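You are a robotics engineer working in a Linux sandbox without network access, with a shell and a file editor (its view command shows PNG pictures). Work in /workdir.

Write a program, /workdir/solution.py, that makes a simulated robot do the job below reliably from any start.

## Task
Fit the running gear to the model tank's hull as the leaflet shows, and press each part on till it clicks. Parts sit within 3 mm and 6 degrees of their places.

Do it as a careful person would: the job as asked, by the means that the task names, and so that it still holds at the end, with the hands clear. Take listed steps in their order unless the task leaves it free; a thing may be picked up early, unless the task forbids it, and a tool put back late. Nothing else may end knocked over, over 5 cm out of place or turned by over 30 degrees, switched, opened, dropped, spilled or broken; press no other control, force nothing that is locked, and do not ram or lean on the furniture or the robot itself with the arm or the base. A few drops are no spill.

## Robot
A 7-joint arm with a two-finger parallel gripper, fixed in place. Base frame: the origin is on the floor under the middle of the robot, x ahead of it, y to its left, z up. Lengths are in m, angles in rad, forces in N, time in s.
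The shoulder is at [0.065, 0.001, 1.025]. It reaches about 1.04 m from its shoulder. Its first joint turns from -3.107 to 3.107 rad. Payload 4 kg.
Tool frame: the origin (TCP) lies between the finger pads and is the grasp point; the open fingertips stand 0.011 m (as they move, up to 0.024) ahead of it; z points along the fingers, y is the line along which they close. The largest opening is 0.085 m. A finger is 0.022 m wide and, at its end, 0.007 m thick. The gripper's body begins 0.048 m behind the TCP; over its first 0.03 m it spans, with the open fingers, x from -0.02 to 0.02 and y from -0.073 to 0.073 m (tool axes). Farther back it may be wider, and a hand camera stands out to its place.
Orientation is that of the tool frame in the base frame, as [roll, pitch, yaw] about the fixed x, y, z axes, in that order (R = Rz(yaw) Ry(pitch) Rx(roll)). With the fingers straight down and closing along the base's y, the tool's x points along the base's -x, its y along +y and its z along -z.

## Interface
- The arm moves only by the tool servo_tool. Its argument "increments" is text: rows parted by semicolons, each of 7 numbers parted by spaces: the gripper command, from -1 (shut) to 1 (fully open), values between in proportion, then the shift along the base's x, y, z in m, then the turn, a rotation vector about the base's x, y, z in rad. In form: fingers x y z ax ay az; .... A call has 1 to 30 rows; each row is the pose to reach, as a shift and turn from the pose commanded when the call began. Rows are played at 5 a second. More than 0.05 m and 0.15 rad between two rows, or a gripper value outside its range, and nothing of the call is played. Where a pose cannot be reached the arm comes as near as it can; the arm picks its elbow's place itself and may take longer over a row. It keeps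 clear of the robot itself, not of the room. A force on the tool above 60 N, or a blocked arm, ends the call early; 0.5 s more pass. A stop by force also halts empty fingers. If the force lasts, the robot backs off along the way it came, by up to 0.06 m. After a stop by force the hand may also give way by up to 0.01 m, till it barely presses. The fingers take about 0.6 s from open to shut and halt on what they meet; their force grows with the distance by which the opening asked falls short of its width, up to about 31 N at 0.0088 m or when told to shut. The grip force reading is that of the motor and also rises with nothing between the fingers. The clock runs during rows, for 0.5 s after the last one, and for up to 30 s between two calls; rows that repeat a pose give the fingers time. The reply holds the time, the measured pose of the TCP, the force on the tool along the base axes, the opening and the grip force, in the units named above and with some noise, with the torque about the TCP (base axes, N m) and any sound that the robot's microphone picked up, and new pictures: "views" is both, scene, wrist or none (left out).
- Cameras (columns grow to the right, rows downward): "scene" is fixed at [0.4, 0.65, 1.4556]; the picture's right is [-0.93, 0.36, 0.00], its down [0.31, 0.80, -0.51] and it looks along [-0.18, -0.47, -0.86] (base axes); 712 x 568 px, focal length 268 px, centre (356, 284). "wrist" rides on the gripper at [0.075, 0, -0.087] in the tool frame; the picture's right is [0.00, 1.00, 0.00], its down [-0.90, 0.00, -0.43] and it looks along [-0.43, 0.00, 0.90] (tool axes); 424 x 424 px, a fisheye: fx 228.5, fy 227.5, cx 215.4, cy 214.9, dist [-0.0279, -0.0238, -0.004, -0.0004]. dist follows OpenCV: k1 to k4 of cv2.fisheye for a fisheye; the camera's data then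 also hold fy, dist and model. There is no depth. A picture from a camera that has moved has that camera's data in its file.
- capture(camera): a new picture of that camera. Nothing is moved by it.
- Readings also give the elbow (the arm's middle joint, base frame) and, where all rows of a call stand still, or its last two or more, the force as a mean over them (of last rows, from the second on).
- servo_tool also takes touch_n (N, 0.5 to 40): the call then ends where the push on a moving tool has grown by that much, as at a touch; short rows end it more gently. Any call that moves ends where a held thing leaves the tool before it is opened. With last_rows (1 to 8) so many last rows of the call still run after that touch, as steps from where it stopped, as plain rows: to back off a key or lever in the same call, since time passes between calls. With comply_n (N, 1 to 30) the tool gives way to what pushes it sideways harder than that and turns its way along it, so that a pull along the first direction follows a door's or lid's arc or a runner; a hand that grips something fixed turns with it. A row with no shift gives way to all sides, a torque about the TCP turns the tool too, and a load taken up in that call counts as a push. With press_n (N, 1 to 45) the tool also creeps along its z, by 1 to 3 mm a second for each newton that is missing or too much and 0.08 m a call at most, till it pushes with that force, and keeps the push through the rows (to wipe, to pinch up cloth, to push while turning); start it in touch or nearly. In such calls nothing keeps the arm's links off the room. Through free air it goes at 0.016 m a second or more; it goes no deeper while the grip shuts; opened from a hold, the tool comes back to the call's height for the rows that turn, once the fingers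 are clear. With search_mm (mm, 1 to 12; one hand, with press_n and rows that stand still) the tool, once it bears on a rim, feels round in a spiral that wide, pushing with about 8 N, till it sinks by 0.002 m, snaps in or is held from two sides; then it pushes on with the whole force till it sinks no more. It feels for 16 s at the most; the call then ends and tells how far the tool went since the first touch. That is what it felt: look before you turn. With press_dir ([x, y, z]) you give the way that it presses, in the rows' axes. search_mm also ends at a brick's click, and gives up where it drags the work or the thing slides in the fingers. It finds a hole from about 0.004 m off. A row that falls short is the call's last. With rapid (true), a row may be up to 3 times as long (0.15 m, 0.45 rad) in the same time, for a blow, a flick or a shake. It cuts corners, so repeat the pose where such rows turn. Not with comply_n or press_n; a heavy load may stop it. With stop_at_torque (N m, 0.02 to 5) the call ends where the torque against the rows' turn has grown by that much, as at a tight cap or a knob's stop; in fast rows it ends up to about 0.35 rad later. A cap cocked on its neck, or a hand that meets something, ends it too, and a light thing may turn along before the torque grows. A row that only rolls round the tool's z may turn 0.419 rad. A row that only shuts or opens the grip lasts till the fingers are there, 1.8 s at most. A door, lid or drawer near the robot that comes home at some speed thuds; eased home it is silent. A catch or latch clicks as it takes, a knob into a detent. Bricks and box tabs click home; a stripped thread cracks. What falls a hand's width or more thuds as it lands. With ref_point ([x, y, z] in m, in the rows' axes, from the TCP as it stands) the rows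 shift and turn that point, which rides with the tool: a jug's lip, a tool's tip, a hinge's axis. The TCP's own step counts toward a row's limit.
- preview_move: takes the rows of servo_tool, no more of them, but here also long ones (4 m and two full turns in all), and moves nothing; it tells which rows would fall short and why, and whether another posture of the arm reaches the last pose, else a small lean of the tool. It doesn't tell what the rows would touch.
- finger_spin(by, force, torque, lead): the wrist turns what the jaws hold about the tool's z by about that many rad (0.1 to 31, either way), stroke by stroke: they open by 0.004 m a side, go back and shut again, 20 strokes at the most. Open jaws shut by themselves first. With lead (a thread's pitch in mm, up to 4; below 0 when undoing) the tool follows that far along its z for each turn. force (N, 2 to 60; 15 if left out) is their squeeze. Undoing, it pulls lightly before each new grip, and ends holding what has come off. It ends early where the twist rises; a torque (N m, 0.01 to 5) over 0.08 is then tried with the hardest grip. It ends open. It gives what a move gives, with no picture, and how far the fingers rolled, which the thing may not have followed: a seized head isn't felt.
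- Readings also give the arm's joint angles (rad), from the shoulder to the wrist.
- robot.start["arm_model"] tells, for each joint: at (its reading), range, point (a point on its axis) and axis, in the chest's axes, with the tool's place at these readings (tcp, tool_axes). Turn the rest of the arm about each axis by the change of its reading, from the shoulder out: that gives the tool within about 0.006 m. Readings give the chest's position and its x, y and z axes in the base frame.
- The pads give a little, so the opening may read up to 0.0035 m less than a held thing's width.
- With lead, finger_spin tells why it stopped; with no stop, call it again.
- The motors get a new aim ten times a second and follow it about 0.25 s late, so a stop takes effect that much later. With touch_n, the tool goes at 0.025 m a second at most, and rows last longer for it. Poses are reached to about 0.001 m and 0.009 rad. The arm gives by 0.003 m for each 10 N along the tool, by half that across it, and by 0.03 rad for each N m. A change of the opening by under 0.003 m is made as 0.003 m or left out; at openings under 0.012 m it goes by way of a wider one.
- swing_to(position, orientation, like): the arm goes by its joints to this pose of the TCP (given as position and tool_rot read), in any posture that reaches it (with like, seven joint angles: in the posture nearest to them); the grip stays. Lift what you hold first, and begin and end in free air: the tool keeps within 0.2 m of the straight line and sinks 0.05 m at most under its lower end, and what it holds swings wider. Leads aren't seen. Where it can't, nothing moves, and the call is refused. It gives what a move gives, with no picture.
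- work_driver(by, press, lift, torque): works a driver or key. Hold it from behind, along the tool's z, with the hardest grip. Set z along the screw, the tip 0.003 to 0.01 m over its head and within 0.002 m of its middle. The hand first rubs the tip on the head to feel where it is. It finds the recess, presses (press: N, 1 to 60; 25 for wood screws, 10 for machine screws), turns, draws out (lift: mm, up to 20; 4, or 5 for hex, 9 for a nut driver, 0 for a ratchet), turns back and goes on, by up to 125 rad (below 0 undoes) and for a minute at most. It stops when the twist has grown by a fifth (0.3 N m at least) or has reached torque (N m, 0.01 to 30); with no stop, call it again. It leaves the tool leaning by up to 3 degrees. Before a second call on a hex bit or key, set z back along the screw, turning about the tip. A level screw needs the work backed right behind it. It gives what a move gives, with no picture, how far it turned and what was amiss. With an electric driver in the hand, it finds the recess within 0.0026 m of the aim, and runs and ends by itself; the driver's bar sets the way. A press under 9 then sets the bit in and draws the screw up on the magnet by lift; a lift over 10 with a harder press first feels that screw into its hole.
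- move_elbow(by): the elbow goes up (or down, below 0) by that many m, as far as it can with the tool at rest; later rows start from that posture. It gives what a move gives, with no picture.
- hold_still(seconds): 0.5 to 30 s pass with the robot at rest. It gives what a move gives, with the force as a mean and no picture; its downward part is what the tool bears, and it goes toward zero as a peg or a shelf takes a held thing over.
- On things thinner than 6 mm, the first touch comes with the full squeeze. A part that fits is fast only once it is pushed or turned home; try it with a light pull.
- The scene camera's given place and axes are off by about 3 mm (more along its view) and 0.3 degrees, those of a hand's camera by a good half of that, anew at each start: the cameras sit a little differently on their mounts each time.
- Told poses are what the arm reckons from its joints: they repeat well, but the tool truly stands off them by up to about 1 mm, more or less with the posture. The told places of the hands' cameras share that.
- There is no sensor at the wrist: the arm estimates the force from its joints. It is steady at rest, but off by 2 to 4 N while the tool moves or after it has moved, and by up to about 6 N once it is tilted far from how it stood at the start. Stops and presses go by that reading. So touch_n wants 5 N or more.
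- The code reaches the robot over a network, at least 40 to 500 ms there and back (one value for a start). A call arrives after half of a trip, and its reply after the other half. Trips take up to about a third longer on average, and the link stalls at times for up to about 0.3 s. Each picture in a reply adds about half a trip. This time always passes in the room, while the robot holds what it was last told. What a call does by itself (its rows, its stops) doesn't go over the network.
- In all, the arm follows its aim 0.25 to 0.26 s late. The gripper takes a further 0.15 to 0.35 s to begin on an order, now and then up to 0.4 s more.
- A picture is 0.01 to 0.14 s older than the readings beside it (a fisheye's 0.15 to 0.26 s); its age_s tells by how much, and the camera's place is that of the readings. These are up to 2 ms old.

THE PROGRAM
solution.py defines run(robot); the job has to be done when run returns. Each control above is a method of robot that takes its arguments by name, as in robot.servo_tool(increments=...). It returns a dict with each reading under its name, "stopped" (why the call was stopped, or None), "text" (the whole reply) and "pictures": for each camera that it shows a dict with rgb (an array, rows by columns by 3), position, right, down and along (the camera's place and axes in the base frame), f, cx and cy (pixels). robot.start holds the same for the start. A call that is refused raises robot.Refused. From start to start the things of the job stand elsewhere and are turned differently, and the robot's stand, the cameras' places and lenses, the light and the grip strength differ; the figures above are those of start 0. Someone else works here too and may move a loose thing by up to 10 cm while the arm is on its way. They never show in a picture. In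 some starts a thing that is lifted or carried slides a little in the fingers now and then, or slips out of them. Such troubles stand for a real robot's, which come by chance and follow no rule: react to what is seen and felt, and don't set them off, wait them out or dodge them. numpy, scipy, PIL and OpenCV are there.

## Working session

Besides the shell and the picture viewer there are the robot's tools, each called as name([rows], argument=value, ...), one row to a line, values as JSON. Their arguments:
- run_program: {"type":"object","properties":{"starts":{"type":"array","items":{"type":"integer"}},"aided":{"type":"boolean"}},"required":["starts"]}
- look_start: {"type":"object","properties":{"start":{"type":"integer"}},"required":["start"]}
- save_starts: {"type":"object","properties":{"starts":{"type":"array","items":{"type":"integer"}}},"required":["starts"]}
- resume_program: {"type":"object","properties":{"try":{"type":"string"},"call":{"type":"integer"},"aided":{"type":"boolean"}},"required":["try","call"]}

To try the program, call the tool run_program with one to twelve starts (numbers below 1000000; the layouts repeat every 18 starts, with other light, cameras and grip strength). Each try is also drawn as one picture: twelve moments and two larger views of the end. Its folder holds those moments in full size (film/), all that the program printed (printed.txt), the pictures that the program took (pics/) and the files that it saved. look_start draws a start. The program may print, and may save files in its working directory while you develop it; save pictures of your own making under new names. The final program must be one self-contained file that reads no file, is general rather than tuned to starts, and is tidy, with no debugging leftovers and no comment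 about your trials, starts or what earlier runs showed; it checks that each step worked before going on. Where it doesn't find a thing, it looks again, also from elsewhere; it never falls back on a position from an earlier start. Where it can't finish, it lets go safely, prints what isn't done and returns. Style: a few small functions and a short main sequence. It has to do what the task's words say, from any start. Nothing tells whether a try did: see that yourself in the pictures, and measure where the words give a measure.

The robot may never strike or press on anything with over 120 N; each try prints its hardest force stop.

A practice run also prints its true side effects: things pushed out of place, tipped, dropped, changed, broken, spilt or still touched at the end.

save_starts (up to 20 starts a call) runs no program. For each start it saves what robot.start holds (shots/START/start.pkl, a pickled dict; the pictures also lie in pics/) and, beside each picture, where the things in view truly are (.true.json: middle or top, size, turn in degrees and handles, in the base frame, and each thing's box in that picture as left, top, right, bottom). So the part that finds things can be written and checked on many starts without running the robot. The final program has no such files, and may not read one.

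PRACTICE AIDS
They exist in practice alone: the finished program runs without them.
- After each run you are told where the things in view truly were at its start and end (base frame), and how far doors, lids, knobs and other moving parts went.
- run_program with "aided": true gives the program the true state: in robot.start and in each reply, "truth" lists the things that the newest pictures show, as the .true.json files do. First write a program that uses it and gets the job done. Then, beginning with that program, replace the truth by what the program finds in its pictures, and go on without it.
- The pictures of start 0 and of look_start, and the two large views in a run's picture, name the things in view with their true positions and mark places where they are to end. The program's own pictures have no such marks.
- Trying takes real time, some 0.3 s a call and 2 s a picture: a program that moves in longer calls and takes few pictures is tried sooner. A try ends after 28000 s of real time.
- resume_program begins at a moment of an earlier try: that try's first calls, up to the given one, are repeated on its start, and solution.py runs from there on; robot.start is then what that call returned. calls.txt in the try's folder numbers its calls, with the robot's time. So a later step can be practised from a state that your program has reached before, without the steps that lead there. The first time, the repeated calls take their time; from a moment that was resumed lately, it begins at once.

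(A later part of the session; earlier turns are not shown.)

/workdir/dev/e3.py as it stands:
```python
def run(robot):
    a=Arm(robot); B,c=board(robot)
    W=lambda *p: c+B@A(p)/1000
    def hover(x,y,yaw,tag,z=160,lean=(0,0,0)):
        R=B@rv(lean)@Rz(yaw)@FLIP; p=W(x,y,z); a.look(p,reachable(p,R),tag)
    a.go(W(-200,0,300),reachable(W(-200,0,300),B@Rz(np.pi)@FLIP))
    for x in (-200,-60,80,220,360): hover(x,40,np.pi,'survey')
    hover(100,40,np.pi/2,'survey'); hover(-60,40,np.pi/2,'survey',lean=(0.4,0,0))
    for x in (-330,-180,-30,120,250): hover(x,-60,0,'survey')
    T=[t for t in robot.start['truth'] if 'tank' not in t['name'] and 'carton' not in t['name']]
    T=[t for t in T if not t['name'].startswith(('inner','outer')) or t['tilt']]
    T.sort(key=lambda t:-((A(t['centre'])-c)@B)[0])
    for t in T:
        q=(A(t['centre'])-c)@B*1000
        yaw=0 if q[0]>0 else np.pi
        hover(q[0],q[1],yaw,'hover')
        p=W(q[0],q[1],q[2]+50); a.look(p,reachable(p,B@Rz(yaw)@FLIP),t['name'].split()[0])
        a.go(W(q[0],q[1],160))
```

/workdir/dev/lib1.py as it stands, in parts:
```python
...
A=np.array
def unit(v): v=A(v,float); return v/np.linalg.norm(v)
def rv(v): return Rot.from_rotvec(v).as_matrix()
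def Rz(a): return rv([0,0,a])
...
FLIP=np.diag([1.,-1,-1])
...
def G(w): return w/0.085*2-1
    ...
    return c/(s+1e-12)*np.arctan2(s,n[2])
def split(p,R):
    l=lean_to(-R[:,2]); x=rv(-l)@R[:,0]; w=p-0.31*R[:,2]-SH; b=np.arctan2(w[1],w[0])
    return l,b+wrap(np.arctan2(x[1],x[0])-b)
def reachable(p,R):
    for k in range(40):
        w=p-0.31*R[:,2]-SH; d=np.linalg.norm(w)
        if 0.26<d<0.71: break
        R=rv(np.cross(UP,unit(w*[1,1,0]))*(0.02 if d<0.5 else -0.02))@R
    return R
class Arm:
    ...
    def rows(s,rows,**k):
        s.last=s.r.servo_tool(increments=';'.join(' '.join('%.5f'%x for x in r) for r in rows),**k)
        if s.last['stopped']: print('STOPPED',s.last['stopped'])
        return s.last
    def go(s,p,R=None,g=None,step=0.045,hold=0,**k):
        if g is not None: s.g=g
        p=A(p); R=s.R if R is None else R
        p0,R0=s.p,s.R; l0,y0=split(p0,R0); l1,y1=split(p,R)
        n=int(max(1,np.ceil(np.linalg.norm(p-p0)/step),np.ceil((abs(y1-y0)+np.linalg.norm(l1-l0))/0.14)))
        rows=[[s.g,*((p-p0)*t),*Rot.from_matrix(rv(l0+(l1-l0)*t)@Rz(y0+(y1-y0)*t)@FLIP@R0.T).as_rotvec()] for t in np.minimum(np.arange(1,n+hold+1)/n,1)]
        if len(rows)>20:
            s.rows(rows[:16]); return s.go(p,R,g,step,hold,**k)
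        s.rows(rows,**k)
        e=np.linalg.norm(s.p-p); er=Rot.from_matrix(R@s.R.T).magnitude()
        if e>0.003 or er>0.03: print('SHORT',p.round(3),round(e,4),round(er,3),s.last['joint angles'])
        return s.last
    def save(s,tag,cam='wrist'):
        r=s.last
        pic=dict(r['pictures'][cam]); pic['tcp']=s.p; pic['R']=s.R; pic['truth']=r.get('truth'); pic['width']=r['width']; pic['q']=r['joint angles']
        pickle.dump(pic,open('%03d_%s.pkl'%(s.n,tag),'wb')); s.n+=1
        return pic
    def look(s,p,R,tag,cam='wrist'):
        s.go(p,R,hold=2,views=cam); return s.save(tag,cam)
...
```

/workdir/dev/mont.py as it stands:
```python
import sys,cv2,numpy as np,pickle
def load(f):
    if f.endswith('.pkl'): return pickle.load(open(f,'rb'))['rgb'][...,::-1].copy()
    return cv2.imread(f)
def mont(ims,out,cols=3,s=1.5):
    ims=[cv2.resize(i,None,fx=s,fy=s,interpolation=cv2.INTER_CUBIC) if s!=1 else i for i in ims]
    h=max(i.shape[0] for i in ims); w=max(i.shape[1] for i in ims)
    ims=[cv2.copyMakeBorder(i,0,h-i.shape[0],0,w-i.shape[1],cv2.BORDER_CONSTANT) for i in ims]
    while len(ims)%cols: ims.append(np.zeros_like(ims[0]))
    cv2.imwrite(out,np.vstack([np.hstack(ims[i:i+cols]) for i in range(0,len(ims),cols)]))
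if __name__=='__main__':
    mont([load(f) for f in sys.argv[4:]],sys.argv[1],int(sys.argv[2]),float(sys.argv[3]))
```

```bash
cd /workdir; ls runs; cat runs/00[5-8]*/printed.txt | cut -c1-200
```

```text
002_start8
003_start9
004_start9
005_start11
005_start14
005_start2
005_start7
STOPPED stopped in row 5: the force on the tool passed its limit at 60 N (the readings are from after the stop); the commanded pose is now the measured one
SHORT [ 0.315 -0.275  0.811] 0.0076 0.003 [-0.796, 0.508, 0.042, 2.059, -0.035, 0.576, -1.496]
Traceback (most recent call last):
  File "solution.py", line 63, in run
    a.go(W(-200,0,300),reachable(W(-200,0,300),B@Rz(np.pi)@FLIP))
    ~~~~^^^^^^^^^^^^^^^^^^^^^^^^^^^^^^^^^^^^^^^^^^^^^^^^^^^^^^^^^
  File "solution.py", line 42, in go
    s.rows(rows[:16]); return s.go(p,R,g,step,hold,**k)
                              ~~~~^^^^^^^^^^^^^^^^^^^^^
  File "solution.py", line 42, in go
    s.rows(rows[:16]); return s.go(p,R,g,step,hold,**k)
                              ~~~~^^^^^^^^^^^^^^^^^^^^^
  File "solution.py", line 42, in go
    s.rows(rows[:16]); return s.go(p,R,g,step,hold,**k)
                              ~~~~^^^^^^^^^^^^^^^^^^^^^
  File "solution.py", line 32, in rows
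    s.last=s.r.servo_tool(increments=';'.join(' '.join('%.5f'%x for x in r) for r in rows),**k)
           ~~~~~~~~~~~~~~^^^^^^^^^^^^^^^^^^^^^^^^^^^^^^^^^^^^^^^^^^^^^^^^^^^^^^^^^^^^^^^^^^^^^^
RecursionError: maximum recursion depth exceeded
```

```bash
cd /workdir; head -5 runs/005_start2/calls.txt; ls -la --time-style=full-iso runs/005_start*/film.png runs/005_start*/000*; ls runs/005_start11; python3 -c "
import sys;sys.path.insert(0,'dev')
from mont import *
import glob,pickle
f=sorted(glob.glob('runs/005_start2/film/*'))
mont([cv2.resize(load(x),(531,424)) for x in (f[0],f[1])]+[load(glob.glob('runs/005_start11/*drive.pkl')[0])],'v/a.png',3,1)
for i in range(18): print(i,pickle.load(open(f'shots/{i}/start.pkl','rb'))['joint angles'])
"
```

```text
1 2.2 s servo_tool
2 3.1 s servo_tool
3 4.0 s servo_tool
4 5.0 s servo_tool
5 5.9 s servo_tool
-rw-r--r-- 1 agent agent  542193 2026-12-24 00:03:50.182690349 +0000 runs/005_start11/000_survey.pkl
-rw-r--r-- 1 agent agent 1117699 1970-01-01 00:00:00.000000000 +0000 runs/005_start11/film.png
-rw-r--r-- 1 agent agent  542193 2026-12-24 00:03:47.206125720 +0000 runs/005_start14/000_survey.pkl
-rw-r--r-- 1 agent agent 1253466 1970-01-01 00:00:00.000000000 +0000 runs/005_start14/film.png
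-rw-r--r-- 1 agent agent 1111022 1970-01-01 00:00:00.000000000 +0000 runs/005_start2/film.png
-rw-r--r-- 1 agent agent  542193 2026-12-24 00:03:46.648612523 +0000 runs/005_start7/000_survey.pkl
-rw-r--r-- 1 agent agent 1207672 1970-01-01 00:00:00.000000000 +0000 runs/005_start7/film.png
000_survey.pkl
001_survey.pkl
002_survey.pkl
003_survey.pkl
004_survey.pkl
005_survey.pkl
006_survey.pkl
007_survey.pkl
008_survey.pkl
009_survey.pkl
010_survey.pkl
011_survey.pkl
012_hover.pkl
013_outer.pkl
014_hover.pkl
015_outer.pkl
016_hover.pkl
017_final.pkl
018_hover.pkl
019_sprocket.pkl
020_hover.pkl
021_drive.pkl
022_hover.pkl
023_idler.pkl
calls.txt
film
film.png
pics
printed.txt
solution.py
0 [1.696, 0.157, -0.014, 1.442, 0.002, 1.543, 1.431]
1 [-0.216, 0.344, -0.846, 1.599, 0.265, 1.318, 2.475]
2 [2.21, -0.712, 1.386, 1.461, 0.716, 1.773, 2.433]
3 [-0.586, 0.421, -1.23, 1.665, 0.408, 1.344, 2.435]
4 [1.55, 0.332, 0.122, 1.381, -0.04, 1.431, 1.714]
5 [0.728, 0.457, -0.028, 1.22, 0.012, 1.463, 2.388]
6 [0.826, 0.246, 0.017, 1.393, -0.005, 1.501, 2.334]
7 [1.41, 0.122, -0.028, 1.555, 0.002, 1.464, 1.705]
8 [0.019, 0.459, -0.689, 1.134, 0.288, 1.642, 2.506]
9 [0.848, 0.304, 0.017, 1.478, -0.005, 1.358, 2.309]
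10 [0.651, 0.246, -0.119, 1.417, 0.03, 1.478, 2.374]
11 [-0.794, 0.255, 0.009, 1.487, -0.002, 1.4, -2.339]
12 [-0.323, 0.302, -0.965, 1.382, 0.248, 1.583, 2.524]
13 [1.37, 0.253, -0.668, 1.532, 0.157, 1.412, 1.094]
14 [1.215, 0.693, -1.562, 1.559, 0.693, 1.574, 0.37]
15 [1.227, 0.288, 0.073, 1.375, -0.021, 1.477, 1.984]
16 [0.021, 0.227, -0.642, 1.491, 0.138, 1.47, 2.477]
17 [1.225, 0.298, -0.014, 1.367, 0.005, 1.477, 1.902]
```

View /workdir/v/a.png

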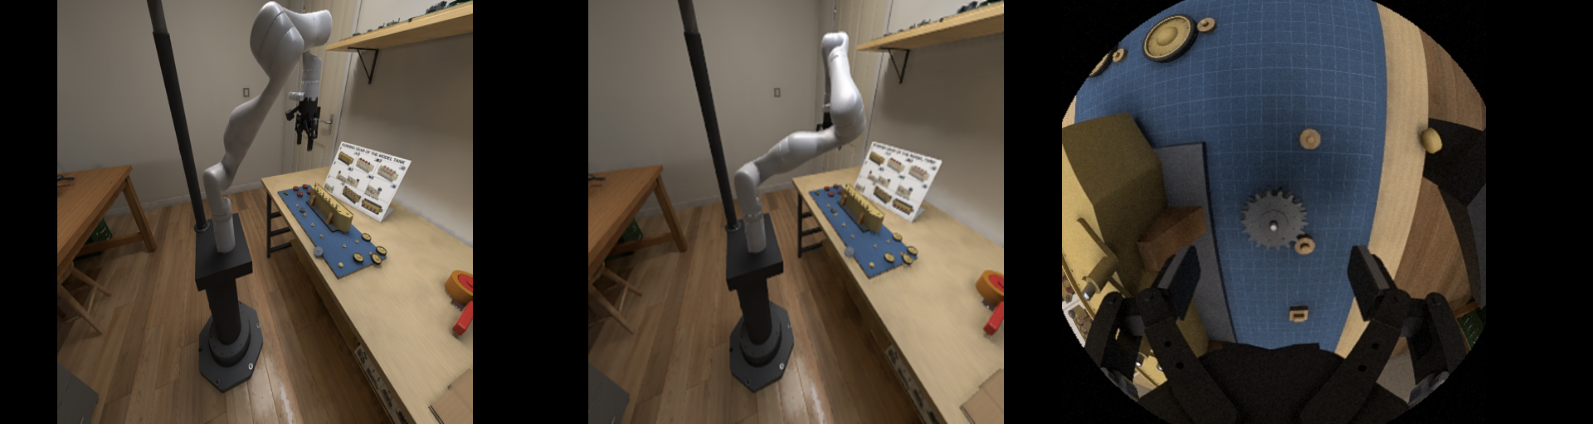

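```bash
cd /workdir; python3 - <<'EOF'
s=open('dev/lib1.py').read()
s=s.replace("def split(p,R):","def split(p,R,q7=0):").replace("b=np.arctan2(w[1],w[0])\n","b=np.arctan2(w[1],w[0])+q7\n")
s=s.replace("l0,y0=split(p0,R0)","l0,y0=split(p0,R0,s.last['joint angles'][6])")
s=s.replace("hold=0,**k):","hold=0,depth=0,**k):").replace("return s.go(p,R,g,step,hold,**k)","assert depth<5,s.last['text']; return s.go(p,R,g,step,hold,depth+1,**k)")
open('dev/lib1.py','w').write(s)
s=open('dev/e3.py').read()
s=s.replace("    a.go(W(-200,0,300),reachable(W(-200,0,300),B@Rz(np.pi)@FLIP))\n","""    b=np.arctan2(c[1],c[0]-0.06); p=SH+Rz(b)@[0.38,0,0.08]
    a.last=robot.swing_to(position=list(p),orientation=list(Rot.from_matrix(B@Rz(np.pi)@FLIP).as_euler('xyz')),like=[b,0.25,0,1.4,0,1.5,1.57])
    print('swung',a.last['clock'],a.last['joint angles'])
    if np.allclose(robot.start['pictures']['scene']['position'],[0.4,-0.5,1.2956],atol=0.01): return show(a,robot,B,c,W)
""")
s=s.replace("p=W(q[0],q[1],q[2]+50);","p=W(q[0],q[1],q[2]+(50 if q[1]<-85 or abs(q[0])>215 else 95));")
s=s.replace("    for t in T:\n","    for t in T:\n        print(a.last['joint angles'])\n")
s+='''
def show(a,robot,B,c,W):
    S=robot.start['pictures']['scene']; al=unit(S['along']*[1,1,0]); seen=set()
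    for t in robot.start['truth'][::-1]:
        n=t['name'].split()[0]
        if n in seen or n in('tank','brown'): continue
        q=A(t['centre']); yaw=np.radians(t['yaw'])
        if n=='outer' and abs(q[0]-0.536)>0.01: continue
        seen.add(n); R=B@Rz(np.pi)@FLIP
        if n=='final': q=q+Rz(yaw)@[0.0055,0,0]; R=Rz(yaw)@FLIP
        if n=='sprocket': R=B@Rz(-1.2)@FLIP
        q[2]=0.7775 if n!='inner' else 0.780
        a.go([q[0],q[1],0.92],R,g=G(t['size'][1]+0.012)); a.look(q+[0,0,0.03],R,n+'_pre'); a.go(q,R,step=0.005,touch_n=6)
        a.g=-1; a.rows([[-1,0,0,0,0,0,0]]*2,views='wrist'); a.save(n+'_grip'); print(n,a.last['width'],a.p)
        a.look(q+[0,0,0.03],R,n+'_held'); a.look([q[0],q[1],0.95],R,n+'_held')
        a.go([0.45,0.1,1.15],R)
        h=np.arctan2(al[1],al[0]); R1=Rz(h)@FLIP
        a.look(S['position']+al*0.11-[0,0,-0.01],R1,n+'_side','scene')
        a.go(S['position']+al*0.25-[0,0,0.05],R1)
        R2=rv(np.cross(al,UP)*-1.5)@R1
        a.go(S['position']+al*0.2-[0,0,0.02],R2)
        a.look(S['position']+al*0.11-[0,0,0.01],R2,n+'_under','scene')
        a.go(S['position']+al*0.25-[0,0,0.05],R1)
        a.go([0.45,0.1,1.15],R); a.go([q[0],q[1],0.92],R); a.go(q+[0,0,0.02],R); a.go(q,R,step=0.005,touch_n=6)
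        a.g=G(t['size'][1]+0.012); a.rows([[a.g,0,0,0,0,0,0]]*2); a.go([q[0],q[1],0.92],R)
'''
open('dev/e3.py','w').write(s)
EOF
cat dev/lib1.py dev/e3.py > solution.py
```

```text
(no output)
```

run_program(starts=[6,2,1,3,4,5,9,10,12,13,15,16], aided=true)

```text
start 6: the program ran to its end; ended at 266 s after 119 calls; force stops 0; side effects: none; picture: runs/006_start6/film.png
truly, at the start (base frame, m): inner road wheel middle [0.299, 0.61, 0.763], turned -45.0 degrees; outer road wheel middle [0.64, 0.312, 0.759], turned -154.0 degrees; inner road wheel middle [0.251, 0.67, 0.763], turned -45.0 degrees; outer road wheel middle [0.536, 0.158, 0.759], turned -62.0 degrees; inner road wheel middle [0.243, 0.554, 0.763], turned -45.0 degrees; outer road wheel middle [0.593, 0.21, 0.763], turned 141.0 degrees; inner road wheel middle [0.194, 0.613, 0.763], turned -45.0 degrees; outer road wheel middle [0.687, 0.223, 0.759], turned 123.0 degrees; idler wheel middle [0.463, 0.243, 0.757], turned 99.0 degrees; final drive housing middle [0.109, 0.572, 0.761], turned -121.0 degrees; drive sprocket middle [0.215, 0.412, 0.761], turned 40.0 degrees; sprocket hub cover middle [0.315, 0.436, 0.757], turned 32.0 degrees; tank hull middle [0.439, 0.439, 0.809], turned -45.0 degrees; tank project board middle [0.407, 0.407, 0.752], turned -45.0 degrees
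truly, at the end (base frame, m): inner road wheel middle [0.299, 0.61, 0.763], turned -45.0 degrees; outer road wheel middle [0.64, 0.312, 0.759], turned -154.0 degrees; inner road wheel middle [0.251, 0.67, 0.763], turned -45.0 degrees; outer road wheel middle [0.535, 0.158, 0.759], turned -62.0 degrees; inner road wheel middle [0.243, 0.554, 0.763], turned -45.0 degrees; outer road wheel middle [0.593, 0.21, 0.763], turned 141.0 degrees; inner road wheel middle [0.195, 0.613, 0.763], turned -44.0 degrees; outer road wheel middle [0.687, 0.223, 0.759], turned 123.0 degrees; idler wheel middle [0.463, 0.242, 0.757], turned 99.0 degrees; final drive housing middle [0.109, 0.573, 0.761], turned -112.0 degrees; drive sprocket middle [0.216, 0.411, 0.761], turned 39.0 degrees; tank hull middle [0.439, 0.439, 0.809], turned -45.0 degrees; tank project board middle [0.407, 0.407, 0.752], turned -45.0 degrees
swung 3.2 [0.815, 0.161, -0.061, 1.492, 0.014, 1.489, 1.477]
sprocket 0.0199 [0.3151 0.4364 0.7769]
SHORT [ 0.395 -0.39   1.306] 0.16 1.108 [-0.613, 0.353, -0.024, 0.737, 0.007, 2.049, 1.101]
drive 0.0449 [0.2149 0.413  0.7776]
SHORT [ 0.395 -0.39   1.306] 0.1551 0.222 [-0.668, 0.36, -0.113, 0.721, 0.04, 2.053, 2.419]
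final 0.0328 [0.1066 0.5672 0.7778]
SHORT [ 0.395 -0.39   1.306] 0.1616 1.162 [-0.597, 0.351, 0.005, 0.74, -0.005, 2.049, 1.052]
idler 0.0367 [0.4636 0.2427 0.7777]
SHORT [ 0.395 -0.39   1.306] 0.1614 0.228 [-0.602, 0.347, -0.012, 0.744, 0.005, 2.044, 2.44]
inner 0.0433 [0.1949 0.6125 0.7793]
SHORT [ 0.395 -0.39   1.306] 0.1554 0.219 [-0.555, 0.351, 0.105, 0.731, -0.04, 2.047, 2.47]
STOPPED stopped in row 4: the force on the tool changed by as much as was asked; the commanded pose now lies on the row's line, as far along as the tool got
SHORT [0.194 0.613 0.78 ] 0.0038 0.006 [1.197, 1.042, -0.37, 1.079, 0.368, 1.082, 0.785]
outer 0.0437 [0.5359 0.1576 0.7782]
SHORT [ 0.395 -0.39   1.306] 0.1595 0.227 [-0.606, 0.353, -0.014, 0.735, 0.007, 2.047, 2.44]

start 2: the program ran to its end; ended at 66 s after 29 calls; force stops 0; side effects: none; picture: runs/006_start2/film.png
truly, at the start (base frame, m): inner road wheel middle [0.693, 0.22, 0.763], turned -90.0 degrees; outer road wheel middle [0.758, -0.216, 0.759], turned 13.0 degrees; inner road wheel middle [0.701, 0.296, 0.763], turned -90.0 degrees; outer road wheel middle [0.699, -0.324, 0.761], turned 93.0 degrees; inner road wheel middle [0.613, 0.22, 0.763], turned -90.0 degrees; outer road wheel middle [0.761, -0.3, 0.759], turned 89.0 degrees; inner road wheel middle [0.621, 0.296, 0.763], turned -90.0 degrees; outer road wheel middle [0.621, -0.296, 0.766], turned -90.0 degrees; idler wheel middle [0.551, 0.079, 0.757], turned -80.0 degrees; final drive housing middle [0.535, 0.283, 0.761], turned 98.0 degrees; drive sprocket middle [0.473, -0.203, 0.757], turned -114.0 degrees; sprocket hub cover middle [0.527, -0.293, 0.757], turned -2.0 degrees; tank hull middle [0.671, 0.0, 0.809], turned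 -90.0 degrees; tank project board middle [0.625, 0.0, 0.752], turned -90.0 degrees
truly, at the end (base frame, m): inner road wheel middle [0.693, 0.22, 0.763], turned -90.0 degrees; outer road wheel middle [0.758, -0.216, 0.759], turned 13.0 degrees; inner road wheel middle [0.701, 0.296, 0.763], turned -90.0 degrees; outer road wheel middle [0.699, -0.324, 0.761], turned 93.0 degrees; inner road wheel middle [0.613, 0.22, 0.763], turned -90.0 degrees; outer road wheel middle [0.761, -0.3, 0.759], turned 89.0 degrees; inner road wheel middle [0.621, 0.296, 0.763], turned -90.0 degrees; outer road wheel middle [0.621, -0.296, 0.766], turned -90.0 degrees; idler wheel middle [0.551, 0.079, 0.757], turned -80.0 degrees; final drive housing middle [0.535, 0.283, 0.761], turned 98.0 degrees; drive sprocket middle [0.473, -0.203, 0.757], turned -114.0 degrees; sprocket hub cover middle [0.527, -0.293, 0.757], turned -2.0 degrees; tank hull middle [0.671, 0.0, 0.809], turned -90.0 degrees; tank project board middle [0.625, 0.0, 0.752], turned -90.0 degrees
truly, parts that move: brown carton left wall turns from 90 (shut) to 0 (open) degrees: 2 at the start, 2 to 2 on the way, 2 at the end
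swung 6.4 [-0.007, 0.155, -0.005, 1.497, 0.002, 1.484, 1.573]
[-0.115, 0.773, 0.681, 1.285, -0.487, 1.248, -0.763]
[-0.363, 1.148, 0.644, 0.394, -0.59, 1.604, -0.974]
[-0.188, 0.75, 0.703, 1.337, -0.485, 1.229, -0.648]
[0.03, 0.562, 0.745, 1.693, -0.429, 1.052, -0.714]
[0.099, 0.571, -0.093, 1.529, 0.058, 1.045, 1.361]

start 1: the program ran to its end; ended at 63 s after 29 calls; force stops 0; side effects: none; picture: runs/006_start1/film.png
truly, at the start (base frame, m): inner road wheel middle [0.193, 0.575, 0.763], turned -45.0 degrees; outer road wheel middle [0.525, 0.282, 0.763], turned -66.0 degrees; inner road wheel middle [0.145, 0.634, 0.763], turned -45.0 degrees; outer road wheel middle [0.603, 0.251, 0.759], turned -21.0 degrees; inner road wheel middle [0.136, 0.518, 0.763], turned -45.0 degrees; outer road wheel middle [0.374, 0.166, 0.759], turned -1.0 degrees; inner road wheel middle [0.088, 0.578, 0.763], turned -45.0 degrees; outer road wheel middle [0.441, 0.098, 0.759], turned 24.0 degrees; idler wheel middle [0.2, 0.689, 0.752], turned -66.0 degrees; final drive housing middle [0.033, 0.449, 0.761], turned 122.0 degrees; drive sprocket middle [0.236, 0.267, 0.761], turned -137.0 degrees; sprocket hub cover middle [0.443, 0.182, 0.757], turned -42.0 degrees; tank hull middle [0.333, 0.404, 0.809], turned -45.0 degrees; tank project board middle [0.301, 0.371, 0.752], turned -45.0 degrees
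truly, at the end (base frame, m): inner road wheel middle [0.193, 0.575, 0.763], turned -45.0 degrees; outer road wheel middle [0.525, 0.282, 0.763], turned -66.0 degrees; inner road wheel middle [0.145, 0.634, 0.763], turned -45.0 degrees; outer road wheel middle [0.603, 0.251, 0.759], turned -21.0 degrees; inner road wheel middle [0.136, 0.518, 0.763], turned -45.0 degrees; outer road wheel middle [0.374, 0.166, 0.759], turned -1.0 degrees; inner road wheel middle [0.088, 0.578, 0.763], turned -45.0 degrees; outer road wheel middle [0.441, 0.098, 0.759], turned 24.0 degrees; idler wheel middle [0.2, 0.689, 0.752], turned -66.0 degrees; final drive housing middle [0.033, 0.449, 0.761], turned 122.0 degrees; drive sprocket middle [0.236, 0.267, 0.761], turned -137.0 degrees; sprocket hub cover middle [0.443, 0.182, 0.757], turned -42.0 degrees; tank hull middle [0.333, 0.404, 0.809], turned -45.0 degrees; tank project board middle [0.301, 0.371, 0.752], turned -45.0 degrees; tank leaflet middle [0.59, 0.564, 0.873], turned -48.0 degrees
truly, parts that move: brown carton left wall turns from 90 (shut) to 0 (open) degrees: 2 at the start, 2 to 2 on the way, 2 at the end
swung 4.2 [1.11, 0.157, 0.143, 1.497, -0.021, 1.491, 1.388]
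[0.77, 0.41, 0.525, 1.866, -0.25, 0.932, -0.918]
[0.794, 0.443, 0.497, 1.808, -0.255, 0.951, -0.976]
[0.812, 0.688, 0.475, 1.368, -0.321, 1.155, -1.087]
[1.401, 0.225, 0.497, 2.121, -0.143, 0.826, -1.604]
[1.428, 0.494, -0.295, 1.693, 0.168, 0.979, 0.569]

start 3: the program ran to its end; ended at 58 s after 29 calls; force stops 0; side effects: none; picture: runs/006_start3/film.png
truly, at the start (base frame, m): inner road wheel middle [0.228, 0.54, 0.763], turned -45.0 degrees; outer road wheel middle [0.54, 0.228, 0.766], turned -45.0 degrees; inner road wheel middle [0.18, 0.599, 0.763], turned -45.0 degrees; outer road wheel middle [0.514, 0.034, 0.756], turned -107.0 degrees; inner road wheel middle [0.172, 0.483, 0.763], turned -45.0 degrees; outer road wheel middle [0.291, 0.195, 0.759], turned -136.0 degrees; inner road wheel middle [0.124, 0.542, 0.763], turned -45.0 degrees; outer road wheel middle [0.648, 0.209, 0.759], turned -7.0 degrees; idler wheel middle [0.218, 0.648, 0.757], turned -108.0 degrees; final drive housing middle [0.291, 0.294, 0.761], turned -20.0 degrees; drive sprocket middle [0.167, 0.33, 0.761], turned 82.0 degrees; sprocket hub cover middle [0.58, 0.132, 0.757], turned 90.0 degrees; tank hull middle [0.368, 0.368, 0.809], turned -45.0 degrees; tank project board middle [0.336, 0.336, 0.752], turned -45.0 degrees
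truly, at the end (base frame, m): inner road wheel middle [0.228, 0.54, 0.763], turned -45.0 degrees; outer road wheel middle [0.54, 0.228, 0.766], turned -45.0 degrees; inner road wheel middle [0.18, 0.599, 0.763], turned -45.0 degrees; inner road wheel middle [0.172, 0.483, 0.763], turned -45.0 degrees; outer road wheel middle [0.291, 0.195, 0.759], turned -136.0 degrees; inner road wheel middle [0.124, 0.542, 0.763], turned -45.0 degrees; outer road wheel middle [0.648, 0.209, 0.759], turned -7.0 degrees; idler wheel middle [0.218, 0.648, 0.757], turned -108.0 degrees; final drive housing middle [0.291, 0.294, 0.761], turned -20.0 degrees; drive sprocket middle [0.167, 0.33, 0.761], turned 82.0 degrees; sprocket hub cover middle [0.58, 0.132, 0.757], turned 90.0 degrees; tank hull middle [0.368, 0.368, 0.809], turned -45.0 degrees; tank project board middle [0.336, 0.336, 0.752], turned -45.0 degrees; tank leaflet middle [0.595, 0.566, 0.873], turned -61.0 degrees
truly, parts that move: brown carton left wall turns from 90 (shut) to 0 (open) degrees: 2 at the start, 2 to 2 on the way, 2 at the end; brown carton left bottom flap turns from 90 (shut) to 0 (open) degrees: 0 at the start, 0 to 0 on the way, 0 at the end
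swung 4.4 [0.85, 0.162, -0.033, 1.491, 0.002, 1.492, 1.473]
[0.654, 0.456, 0.538, 1.796, -0.278, 0.965, -0.785]
[0.44, 0.517, 0.546, 1.7, -0.307, 1.012, -0.579]
[0.539, 0.679, 0.517, 1.398, -0.347, 1.152, -0.764]
[0.663, 0.344, -0.311, 1.943, 0.136, 0.874, 1.316]
[0.944, 0.297, -0.382, 2.021, 0.145, 0.848, 0.942]

start 4: the program ran to its end; ended at 58 s after 29 calls; force stops 0; side effects: none; picture: runs/006_start4/film.png
truly, at the start (base frame, m): inner road wheel middle [0.228, 0.54, 0.763], turned -45.0 degrees; outer road wheel middle [0.54, 0.228, 0.766], turned -45.0 degrees; inner road wheel middle [0.18, 0.599, 0.763], turned -45.0 degrees; outer road wheel middle [0.514, 0.033, 0.756], turned -17.0 degrees; inner road wheel middle [0.172, 0.483, 0.763], turned -45.0 degrees; outer road wheel middle [0.312, 0.276, 0.759], turned 85.0 degrees; inner road wheel middle [0.124, 0.542, 0.763], turned -45.0 degrees; outer road wheel middle [0.571, 0.111, 0.759], turned -150.0 degrees; idler wheel middle [0.327, 0.139, 0.755], turned -50.0 degrees; final drive housing middle [0.131, 0.4, 0.761], turned -86.0 degrees; drive sprocket middle [0.423, 0.113, 0.761], turned -120.0 degrees; sprocket hub cover middle [0.213, 0.265, 0.757], turned 178.0 degrees; tank hull middle [0.368, 0.368, 0.809], turned -45.0 degrees; tank project board middle [0.336, 0.336, 0.752], turned -45.0 degrees
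truly, at the end (base frame, m): inner road wheel middle [0.228, 0.54, 0.763], turned -45.0 degrees; outer road wheel middle [0.54, 0.228, 0.766], turned -45.0 degrees; inner road wheel middle [0.18, 0.599, 0.763], turned -45.0 degrees; outer road wheel middle [0.514, 0.033, 0.756], turned -17.0 degrees; inner road wheel middle [0.172, 0.483, 0.763], turned -45.0 degrees; outer road wheel middle [0.312, 0.276, 0.759], turned 85.0 degrees; inner road wheel middle [0.124, 0.542, 0.763], turned -45.0 degrees; outer road wheel middle [0.571, 0.111, 0.759], turned -150.0 degrees; idler wheel middle [0.327, 0.139, 0.755], turned -50.0 degrees; final drive housing middle [0.131, 0.4, 0.761], turned -86.0 degrees; drive sprocket middle [0.423, 0.113, 0.761], turned -120.0 degrees; sprocket hub cover middle [0.213, 0.265, 0.757], turned 178.0 degrees; tank hull middle [0.368, 0.368, 0.809], turned -45.0 degrees; tank project board middle [0.336, 0.336, 0.752], turned -45.0 degrees
truly, parts that move: brown carton left wall turns from 90 (shut) to 0 (open) degrees: 2 at the start, 2 to 2 on the way, 2 at the end; brown carton left bottom flap turns from 90 (shut) to 0 (open) degrees: 0 at the start, 0 to 0 on the way, 0 at the end
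swung 2.5 [0.873, 0.162, -0.007, 1.491, 0.0, 1.492, 1.477]
[0.658, 0.457, 0.546, 1.798, -0.286, 0.965, -0.78]
[0.445, 0.511, 0.553, 1.709, -0.307, 1.0, -0.572]
[0.73, 0.365, 0.569, 1.943, -0.25, 0.904, -0.819]
[0.962, 0.19, 0.562, 2.173, -0.136, 0.812, -1.107]
[0.953, 0.192, -0.099, 2.145, 0.023, 0.801, 1.292]

start 5: the program ran to its end; ended at 60 s after 32 calls; force stops 0; side effects: none; picture: runs/006_start5/film.png
truly, at the start (base frame, m): inner road wheel middle [0.228, 0.54, 0.763], turned -45.0 degrees; outer road wheel middle [0.559, 0.327, 0.755], turned -29.0 degrees; inner road wheel middle [0.18, 0.599, 0.763], turned -45.0 degrees; outer road wheel middle [0.476, 0.037, 0.759], turned -149.0 degrees; inner road wheel middle [0.172, 0.483, 0.763], turned -45.0 degrees; outer road wheel middle [0.424, 0.115, 0.759], turned -16.0 degrees; inner road wheel middle [0.124, 0.542, 0.763], turned -45.0 degrees; outer road wheel middle [0.639, 0.15, 0.755], turned 62.0 degrees; idler wheel middle [0.066, 0.506, 0.757], turned 81.0 degrees; final drive housing middle [0.397, 0.186, 0.764], turned 155.0 degrees; drive sprocket middle [0.312, 0.244, 0.768], turned -45.0 degrees; sprocket hub cover middle [0.503, 0.095, 0.757], turned -118.0 degrees; tank hull middle [0.368, 0.368, 0.809], turned -45.0 degrees; tank project board middle [0.336, 0.336, 0.752], turned -45.0 degrees; tank leaflet middle [0.654, 0.494, 0.873], turned -57.0 degrees
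truly, at the end (base frame, m): inner road wheel middle [0.228, 0.54, 0.763], turned -45.0 degrees; outer road wheel middle [0.559, 0.327, 0.755], turned -29.0 degrees; inner road wheel middle [0.18, 0.599, 0.763], turned -45.0 degrees; outer road wheel middle [0.476, 0.037, 0.759], turned -149.0 degrees; inner road wheel middle [0.172, 0.483, 0.763], turned -45.0 degrees; outer road wheel middle [0.424, 0.115, 0.759], turned -16.0 degrees; inner road wheel middle [0.124, 0.542, 0.763], turned -45.0 degrees; outer road wheel middle [0.639, 0.15, 0.755], turned 62.0 degrees; idler wheel middle [0.097, 0.425, 0.757], turned 79.0 degrees; final drive housing middle [0.397, 0.186, 0.764], turned 155.0 degrees; drive sprocket middle [0.312, 0.244, 0.768], turned -45.0 degrees; sprocket hub cover middle [0.503, 0.095, 0.757], turned -118.0 degrees; tank hull middle [0.368, 0.368, 0.809], turned -45.0 degrees; tank project board middle [0.336, 0.336, 0.752], turned -45.0 degrees
swung 3.4 [0.909, 0.161, 0.035, 1.492, -0.005, 1.494, 1.484]
[0.656, 0.456, 0.532, 1.796, -0.269, 0.962, -0.799]
[0.475, 0.817, 0.48, 1.115, -0.358, 1.286, -0.813]
[0.555, 0.506, 0.515, 1.705, -0.29, 1.007, -0.723]
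[0.798, 0.815, 0.471, 1.117, -0.349, 1.285, -1.143]
[0.908, 0.368, 0.534, 1.93, -0.232, 0.902, -1.044]
[1.187, 0.295, 0.525, 2.033, -0.19, 0.86, -1.34]

start 9: the program ran to its end; ended at 58 s after 29 calls; force stops 0; side effects: none; picture: runs/006_start9/film.png
truly, at the start (base frame, m): inner road wheel middle [0.493, 0.32, 0.763], turned -90.0 degrees; outer road wheel middle [0.502, -0.094, 0.763], turned -178.0 degrees; inner road wheel middle [0.501, 0.396, 0.763], turned -90.0 degrees; outer road wheel middle [0.391, -0.214, 0.759], turned 55.0 degrees; inner road wheel middle [0.413, 0.32, 0.763], turned -90.0 degrees; outer road wheel middle [0.371, -0.129, 0.759], turned 144.0 degrees; inner road wheel middle [0.421, 0.396, 0.763], turned -90.0 degrees; outer road wheel middle [0.297, -0.089, 0.759], turned -31.0 degrees; idler wheel middle [0.316, 0.201, 0.757], turned -22.0 degrees; final drive housing middle [0.274, 0.29, 0.757], turned 171.0 degrees; drive sprocket middle [0.278, 0.011, 0.758], turned 117.0 degrees; sprocket hub cover middle [0.376, 0.143, 0.757], turned -104.0 degrees; tank hull middle [0.471, 0.1, 0.809], turned -90.0 degrees; tank project board middle [0.425, 0.1, 0.752], turned -90.0 degrees; tank leaflet middle [0.723, 0.211, 0.873], turned -99.0 degrees
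truly, at the end (base frame, m): inner road wheel middle [0.493, 0.32, 0.763], turned -90.0 degrees; outer road wheel middle [0.502, -0.094, 0.763], turned -178.0 degrees; inner road wheel middle [0.501, 0.396, 0.763], turned -90.0 degrees; outer road wheel middle [0.391, -0.214, 0.759], turned 55.0 degrees; inner road wheel middle [0.413, 0.32, 0.763], turned -90.0 degrees; outer road wheel middle [0.371, -0.129, 0.759], turned 144.0 degrees; inner road wheel middle [0.421, 0.396, 0.763], turned -90.0 degrees; outer road wheel middle [0.297, -0.089, 0.759], turned -31.0 degrees; idler wheel middle [0.316, 0.201, 0.757], turned -22.0 degrees; final drive housing middle [0.274, 0.29, 0.757], turned 171.0 degrees; drive sprocket middle [0.278, 0.011, 0.758], turned 117.0 degrees; sprocket hub cover middle [0.376, 0.143, 0.757], turned -104.0 degrees; tank project board middle [0.425, 0.1, 0.752], turned -90.0 degrees; tank hull middle [0.471, 0.1, 0.809], turned -90.0 degrees
truly, parts that move: brown carton left wall turns from 90 (shut) to 0 (open) degrees: 2 at the start, 2 to 2 on the way, 2 at the end
swung 3.5 [0.419, 0.159, 0.19, 1.494, -0.033, 1.494, 1.342]
[0.358, 0.389, 1.073, 2.07, -0.426, 0.929, -0.625]
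[0.403, 0.618, 0.958, 1.721, -0.555, 1.101, -0.84]
[1.115, 0.096, 1.173, 2.328, -0.105, 0.874, -1.435]
[0.759, 0.274, 0.417, 2.047, -0.15, 0.841, 1.316]
[0.955, 0.23, 0.36, 2.1, -0.115, 0.831, 1.045]

start 10: the program ran to its end; ended at 79 s after 35 calls; force stops 0; side effects: none; picture: runs/006_start10/film.png
truly, at the start (base frame, m): inner road wheel middle [0.228, 0.681, 0.763], turned -45.0 degrees; outer road wheel middle [0.598, 0.426, 0.756], turned 7.0 degrees; inner road wheel middle [0.18, 0.74, 0.763], turned -45.0 degrees; outer road wheel middle [0.563, 0.28, 0.763], turned -69.0 degrees; inner road wheel middle [0.172, 0.624, 0.763], turned -45.0 degrees; outer road wheel middle [0.393, 0.272, 0.759], turned -42.0 degrees; inner road wheel middle [0.124, 0.684, 0.763], turned -45.0 degrees; outer road wheel middle [0.687, 0.348, 0.754], turned -61.0 degrees; idler wheel middle [0.111, 0.513, 0.757], turned -62.0 degrees; final drive housing middle [0.087, 0.591, 0.761], turned -58.0 degrees; drive sprocket middle [0.268, 0.392, 0.761], turned 27.0 degrees; sprocket hub cover middle [0.464, 0.341, 0.757], turned 80.0 degrees; tank hull middle [0.368, 0.51, 0.809], turned -45.0 degrees; tank project board middle [0.336, 0.477, 0.752], turned -45.0 degrees
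truly, at the end (base frame, m): inner road wheel middle [0.228, 0.681, 0.763], turned -45.0 degrees; outer road wheel middle [0.598, 0.426, 0.756], turned 7.0 degrees; inner road wheel middle [0.18, 0.74, 0.763], turned -45.0 degrees; outer road wheel middle [0.563, 0.28, 0.763], turned -69.0 degrees; inner road wheel middle [0.172, 0.624, 0.763], turned -45.0 degrees; outer road wheel middle [0.393, 0.272, 0.759], turned -42.0 degrees; inner road wheel middle [0.124, 0.684, 0.763], turned -45.0 degrees; outer road wheel middle [0.687, 0.348, 0.754], turned -61.0 degrees; idler wheel middle [0.111, 0.513, 0.757], turned -62.0 degrees; final drive housing middle [0.087, 0.591, 0.761], turned -58.0 degrees; drive sprocket middle [0.268, 0.392, 0.761], turned 27.0 degrees; sprocket hub cover middle [0.464, 0.341, 0.757], turned 80.0 degrees; tank hull middle [0.368, 0.51, 0.809], turned -45.0 degrees; tank project board middle [0.336, 0.477, 0.752], turned -45.0 degrees
truly, parts that move: brown carton left wall turns from 90 (shut) to 0 (open) degrees: 2 at the start, 2 to 2 on the way, 2 at the end
swung 3.8 [1.084, 0.157, 0.049, 1.497, -0.007, 1.485, 1.319]
[1.091, 0.656, 0.874, 1.607, -0.543, 1.138, -0.873]
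[0.618, 1.161, 0.717, 0.38, -0.663, 1.62, -1.154]
[0.901, 0.831, 0.817, 1.236, -0.592, 1.306, -0.899]
[0.827, 1.112, 0.738, 0.52, -0.649, 1.623, -1.271]
[1.166, 0.74, 0.845, 1.436, -0.569, 1.216, -1.04]
[1.688, 0.588, 0.93, 1.749, -0.525, 1.079, -1.367]
[1.503, 0.607, 0.061, 1.464, -0.047, 1.073, 0.923]

start 12: the program ran to its end; ended at 72 s after 32 calls; force stops 0; side effects: none; picture: runs/006_start12/film.png
truly, at the start (base frame, m): inner road wheel middle [0.543, 0.22, 0.763], turned -90.0 degrees; outer road wheel middle [0.641, -0.233, 0.748], turned 83.0 degrees; inner road wheel middle [0.551, 0.296, 0.763], turned -90.0 degrees; outer road wheel middle [0.421, -0.15, 0.759], turned 103.0 degrees; inner road wheel middle [0.463, 0.22, 0.763], turned -90.0 degrees; outer road wheel middle [0.315, -0.059, 0.754], turned -112.0 degrees; inner road wheel middle [0.471, 0.296, 0.763], turned -90.0 degrees; outer road wheel middle [0.467, -0.347, 0.754], turned 31.0 degrees; idler wheel middle [0.338, 0.115, 0.757], turned 28.0 degrees; final drive housing middle [0.358, 0.25, 0.761], turned 127.0 degrees; drive sprocket middle [0.392, -0.237, 0.761], turned -3.0 degrees; sprocket hub cover middle [0.49, -0.204, 0.757], turned 150.0 degrees; tank hull middle [0.521, 0.0, 0.809], turned -90.0 degrees; tank project board middle [0.475, 0.0, 0.752], turned -90.0 degrees
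truly, at the end (base frame, m): inner road wheel middle [0.543, 0.22, 0.763], turned -90.0 degrees; inner road wheel middle [0.551, 0.296, 0.763], turned -90.0 degrees; outer road wheel middle [0.421, -0.15, 0.759], turned 103.0 degrees; inner road wheel middle [0.463, 0.22, 0.763], turned -90.0 degrees; outer road wheel middle [0.315, -0.059, 0.754], turned -112.0 degrees; inner road wheel middle [0.471, 0.296, 0.763], turned -90.0 degrees; outer road wheel middle [0.467, -0.347, 0.754], turned 31.0 degrees; idler wheel middle [0.338, 0.115, 0.757], turned 28.0 degrees; final drive housing middle [0.358, 0.25, 0.761], turned 127.0 degrees; drive sprocket middle [0.392, -0.237, 0.761], turned -3.0 degrees; tank hull middle [0.521, 0.0, 0.809], turned -90.0 degrees; tank project board middle [0.475, 0.0, 0.752], turned -90.0 degrees
truly, parts that move: brown carton left wall turns from 90 (shut) to 0 (open) degrees: 2 at the start, 2 to 2 on the way, 2 at the end
swung 3.6 [-0.037, 0.164, -0.038, 1.489, 0.005, 1.492, 1.571]
[-0.059, 0.534, 0.824, 1.777, -0.449, 1.031, -0.517]
[-0.279, 0.737, 0.784, 1.405, -0.529, 1.215, -0.454]
[-0.023, 0.483, 0.853, 1.862, -0.433, 0.991, -0.504]
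[0.061, 0.618, 0.81, 1.635, -0.49, 1.101, -0.695]
[0.684, 0.12, 1.018, 2.292, -0.147, 0.787, -1.138]
[0.716, 0.18, 0.38, 2.169, -0.094, 0.806, 1.29]

start 13: the program ran to its end; ended at 66 s after 29 calls; force stops 0; side effects: none; picture: runs/006_start13/film.png
truly, at the start (base frame, m): inner road wheel middle [0.228, 0.61, 0.763], turned -45.0 degrees; outer road wheel middle [0.514, 0.451, 0.754], turned 113.0 degrees; inner road wheel middle [0.18, 0.67, 0.763], turned -45.0 degrees; outer road wheel middle [0.622, 0.235, 0.759], turned 128.0 degrees; inner road wheel middle [0.172, 0.554, 0.763], turned -45.0 degrees; outer road wheel middle [0.28, 0.327, 0.759], turned -18.0 degrees; inner road wheel middle [0.124, 0.613, 0.763], turned -45.0 degrees; outer road wheel middle [0.358, 0.191, 0.759], turned -90.0 degrees; idler wheel middle [0.076, 0.459, 0.754], turned -140.0 degrees; final drive housing middle [0.155, 0.369, 0.756], turned 108.0 degrees; drive sprocket middle [0.472, 0.163, 0.761], turned 118.0 degrees; sprocket hub cover middle [0.52, 0.282, 0.757], turned 35.0 degrees
truly, at the end (base frame, m): inner road wheel middle [0.228, 0.61, 0.763], turned -45.0 degrees; outer road wheel middle [0.514, 0.451, 0.754], turned 113.0 degrees; inner road wheel middle [0.18, 0.67, 0.763], turned -45.0 degrees; outer road wheel middle [0.622, 0.235, 0.759], turned 128.0 degrees; inner road wheel middle [0.172, 0.554, 0.763], turned -45.0 degrees; outer road wheel middle [0.28, 0.327, 0.759], turned -18.0 degrees; inner road wheel middle [0.124, 0.613, 0.763], turned -45.0 degrees; outer road wheel middle [0.358, 0.191, 0.759], turned -90.0 degrees; idler wheel middle [0.076, 0.459, 0.754], turned -140.0 degrees; final drive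 housing middle [0.155, 0.369, 0.756], turned 108.0 degrees; drive sprocket middle [0.472, 0.163, 0.761], turned 118.0 degrees; sprocket hub cover middle [0.52, 0.282, 0.757], turned 35.0 degrees; tank project board middle [0.336, 0.407, 0.752], turned -45.0 degrees; tank hull middle [0.368, 0.439, 0.809], turned -45.0 degrees
truly, parts that move: brown carton left wall turns from 90 (shut) to 0 (open) degrees: 2 at the start, 2 to 2 on the way, 2 at the end
swung 3.0 [1.054, 0.157, 0.101, 1.496, -0.017, 1.491, 1.403]
[1.031, 0.602, 0.934, 1.73, -0.538, 1.084, -0.709]
[0.986, 0.592, 0.941, 1.749, -0.538, 1.086, -0.649]
[1.011, 0.775, 0.876, 1.388, -0.604, 1.258, -0.881]
[1.073, 0.988, 0.834, 0.888, -0.67, 1.48, -1.243]
[1.417, 0.333, 0.131, 1.934, -0.059, 0.874, 1.103]

start 15: the program ran to its end; ended at 67 s after 32 calls; force stops 0; side effects: none; picture: runs/006_start15/film.png
truly, at the start (base frame, m): inner road wheel middle [0.264, 0.646, 0.763], turned -45.0 degrees; outer road wheel middle [0.598, 0.368, 0.759], turned -108.0 degrees; inner road wheel middle [0.216, 0.705, 0.763], turned -45.0 degrees; outer road wheel middle [0.664, 0.243, 0.754], turned 53.0 degrees; inner road wheel middle [0.207, 0.589, 0.763], turned -45.0 degrees; outer road wheel middle [0.381, 0.24, 0.759], turned 19.0 degrees; inner road wheel middle [0.159, 0.648, 0.763], turned -45.0 degrees; outer road wheel middle [0.594, 0.176, 0.755], turned 145.0 degrees; idler wheel middle [0.347, 0.35, 0.765], turned 1.0 degrees; final drive housing middle [0.117, 0.548, 0.761], turned -58.0 degrees; drive sprocket middle [0.471, 0.175, 0.761], turned -162.0 degrees; sprocket hub cover middle [0.485, 0.286, 0.757], turned 63.0 degrees; tank hull middle [0.404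, 0.474, 0.809], turned -45.0 degrees; tank project board middle [0.371, 0.442, 0.752], turned -45.0 degrees
truly, at the end (base frame, m): inner road wheel middle [0.264, 0.646, 0.763], turned -45.0 degrees; outer road wheel middle [0.598, 0.368, 0.759], turned -108.0 degrees; inner road wheel middle [0.216, 0.705, 0.763], turned -45.0 degrees; outer road wheel middle [0.664, 0.243, 0.754], turned 53.0 degrees; inner road wheel middle [0.207, 0.589, 0.763], turned -45.0 degrees; outer road wheel middle [0.381, 0.24, 0.759], turned 19.0 degrees; inner road wheel middle [0.159, 0.648, 0.763], turned -45.0 degrees; outer road wheel middle [0.594, 0.176, 0.755], turned 145.0 degrees; idler wheel middle [0.347, 0.35, 0.765], turned 1.0 degrees; final drive housing middle [0.117, 0.548, 0.761], turned -58.0 degrees; drive sprocket middle [0.471, 0.175, 0.761], turned -162.0 degrees; sprocket hub cover middle [0.485, 0.286, 0.757], turned 63.0 degrees; tank hull middle [0.404, 0.474, 0.809], turned -45.0 degrees; tank project board middle [0.371, 0.442, 0.752], turned -45.0 degrees
truly, parts that move: brown carton left wall turns from 90 (shut) to 0 (open) degrees: 2 at the start, 2 to 2 on the way, 2 at the end; brown carton left top flap turns from 90 (shut) to 0 (open) degrees: 0 at the start, 0 to 0 on the way, 0 at the end
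swung 2.4 [1.068, 0.157, 0.14, 1.497, -0.023, 1.489, 1.428]
[0.97, 0.681, 0.859, 1.553, -0.546, 1.161, -0.78]
[0.632, 1.007, 0.778, 0.806, -0.639, 1.506, -0.881]
[0.726, 0.803, 0.808, 1.297, -0.574, 1.274, -0.691]
[0.983, 0.579, 0.888, 1.738, -0.508, 1.068, -0.709]
[1.082, 0.712, 0.86, 1.497, -0.562, 1.194, -0.915]
[1.473, 0.6, 0.915, 1.719, -0.529, 1.087, -1.173]

start 16: the program ran to its end; ended at 57 s after 29 calls; force stops 0; side effects: none; picture: runs/006_start16/film.png
truly, at the start (base frame, m): inner road wheel middle [0.593, 0.22, 0.763], turned -90.0 degrees; outer road wheel middle [0.685, -0.128, 0.754], turned -17.0 degrees; inner road wheel middle [0.601, 0.296, 0.763], turned -90.0 degrees; outer road wheel middle [0.402, -0.247, 0.759], turned -66.0 degrees; inner road wheel middle [0.513, 0.22, 0.763], turned -90.0 degrees; outer road wheel middle [0.448, -0.078, 0.759], turned -127.0 degrees; inner road wheel middle [0.521, 0.296, 0.763], turned -90.0 degrees; outer road wheel middle [0.551, -0.224, 0.759], turned 98.0 degrees; idler wheel middle [0.45, 0.337, 0.754], turned 93.0 degrees; final drive housing middle [0.434, 0.213, 0.761], turned -82.0 degrees; drive sprocket middle [0.403, 0.107, 0.761], turned 175.0 degrees; sprocket hub cover middle [0.399, -0.187, 0.757], turned 43.0 degrees; tank hull middle [0.571, 0.0, 0.809], turned -90.0 degrees; tank project board middle [0.525, 0.0, 0.752], turned -90.0 degrees
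truly, at the end (base frame, m): inner road wheel middle [0.593, 0.22, 0.763], turned -90.0 degrees; outer road wheel middle [0.685, -0.128, 0.754], turned -17.0 degrees; inner road wheel middle [0.601, 0.296, 0.763], turned -90.0 degrees; outer road wheel middle [0.402, -0.247, 0.759], turned -66.0 degrees; inner road wheel middle [0.513, 0.22, 0.763], turned -90.0 degrees; outer road wheel middle [0.448, -0.078, 0.759], turned -127.0 degrees; inner road wheel middle [0.521, 0.296, 0.763], turned -90.0 degrees; outer road wheel middle [0.551, -0.224, 0.759], turned 98.0 degrees; idler wheel middle [0.45, 0.337, 0.754], turned 93.0 degrees; final drive housing middle [0.434, 0.213, 0.761], turned -82.0 degrees; drive sprocket middle [0.403, 0.107, 0.761], turned 175.0 degrees; sprocket hub cover middle [0.399, -0.187, 0.757], turned 43.0 degrees; tank hull middle [0.571, 0.0, 0.809], turned -90.0 degrees; tank project board middle [0.525, 0.0, 0.752], turned -90.0 degrees
truly, parts that move: brown carton left wall turns from 90 (shut) to 0 (open) degrees: 2 at the start, 2 to 2 on the way, 2 at the end
swung 3.4 [-0.063, 0.162, -0.073, 1.491, 0.014, 1.491, 1.559]
[-0.056, 0.614, 0.794, 1.634, -0.478, 1.098, -0.586]
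[0.12, 0.431, 0.855, 1.934, -0.4, 0.949, -0.642]
[0.063, 0.96, 0.731, 0.902, -0.586, 1.443, -1.077]
[0.304, 0.291, 0.005, 1.997, -0.003, 0.848, 1.274]
[0.497, 0.435, -0.023, 1.772, 0.01, 0.934, 1.047]
```

```bash
cd /workdir; ls -la --time-style=full-iso runs/006_start*/000* | cut -c40-
```

```text
-24 00:18:56.202991635 +0000 runs/006_start1/000_survey.pkl
-24 00:19:43.565555631 +0000 runs/006_start10/000_survey.pkl
-24 00:19:42.600898941 +0000 runs/006_start12/000_survey.pkl
-24 00:19:16.704013578 +0000 runs/006_start13/000_survey.pkl
-24 00:19:43.387019903 +0000 runs/006_start15/000_survey.pkl
-24 00:19:42.148163447 +0000 runs/006_start16/000_survey.pkl
-24 00:18:58.151811949 +0000 runs/006_start2/000_survey.pkl
-24 00:18:55.435513856 +0000 runs/006_start3/000_survey.pkl
-24 00:19:18.332482853 +0000 runs/006_start4/000_survey.pkl
-24 00:19:17.329999036 +0000 runs/006_start5/000_survey.pkl
-24 00:18:58.820408577 +0000 runs/006_start6/000_sprocket_pre.pkl
-24 00:19:18.528852143 +0000 runs/006_start9/000_survey.pkl
```

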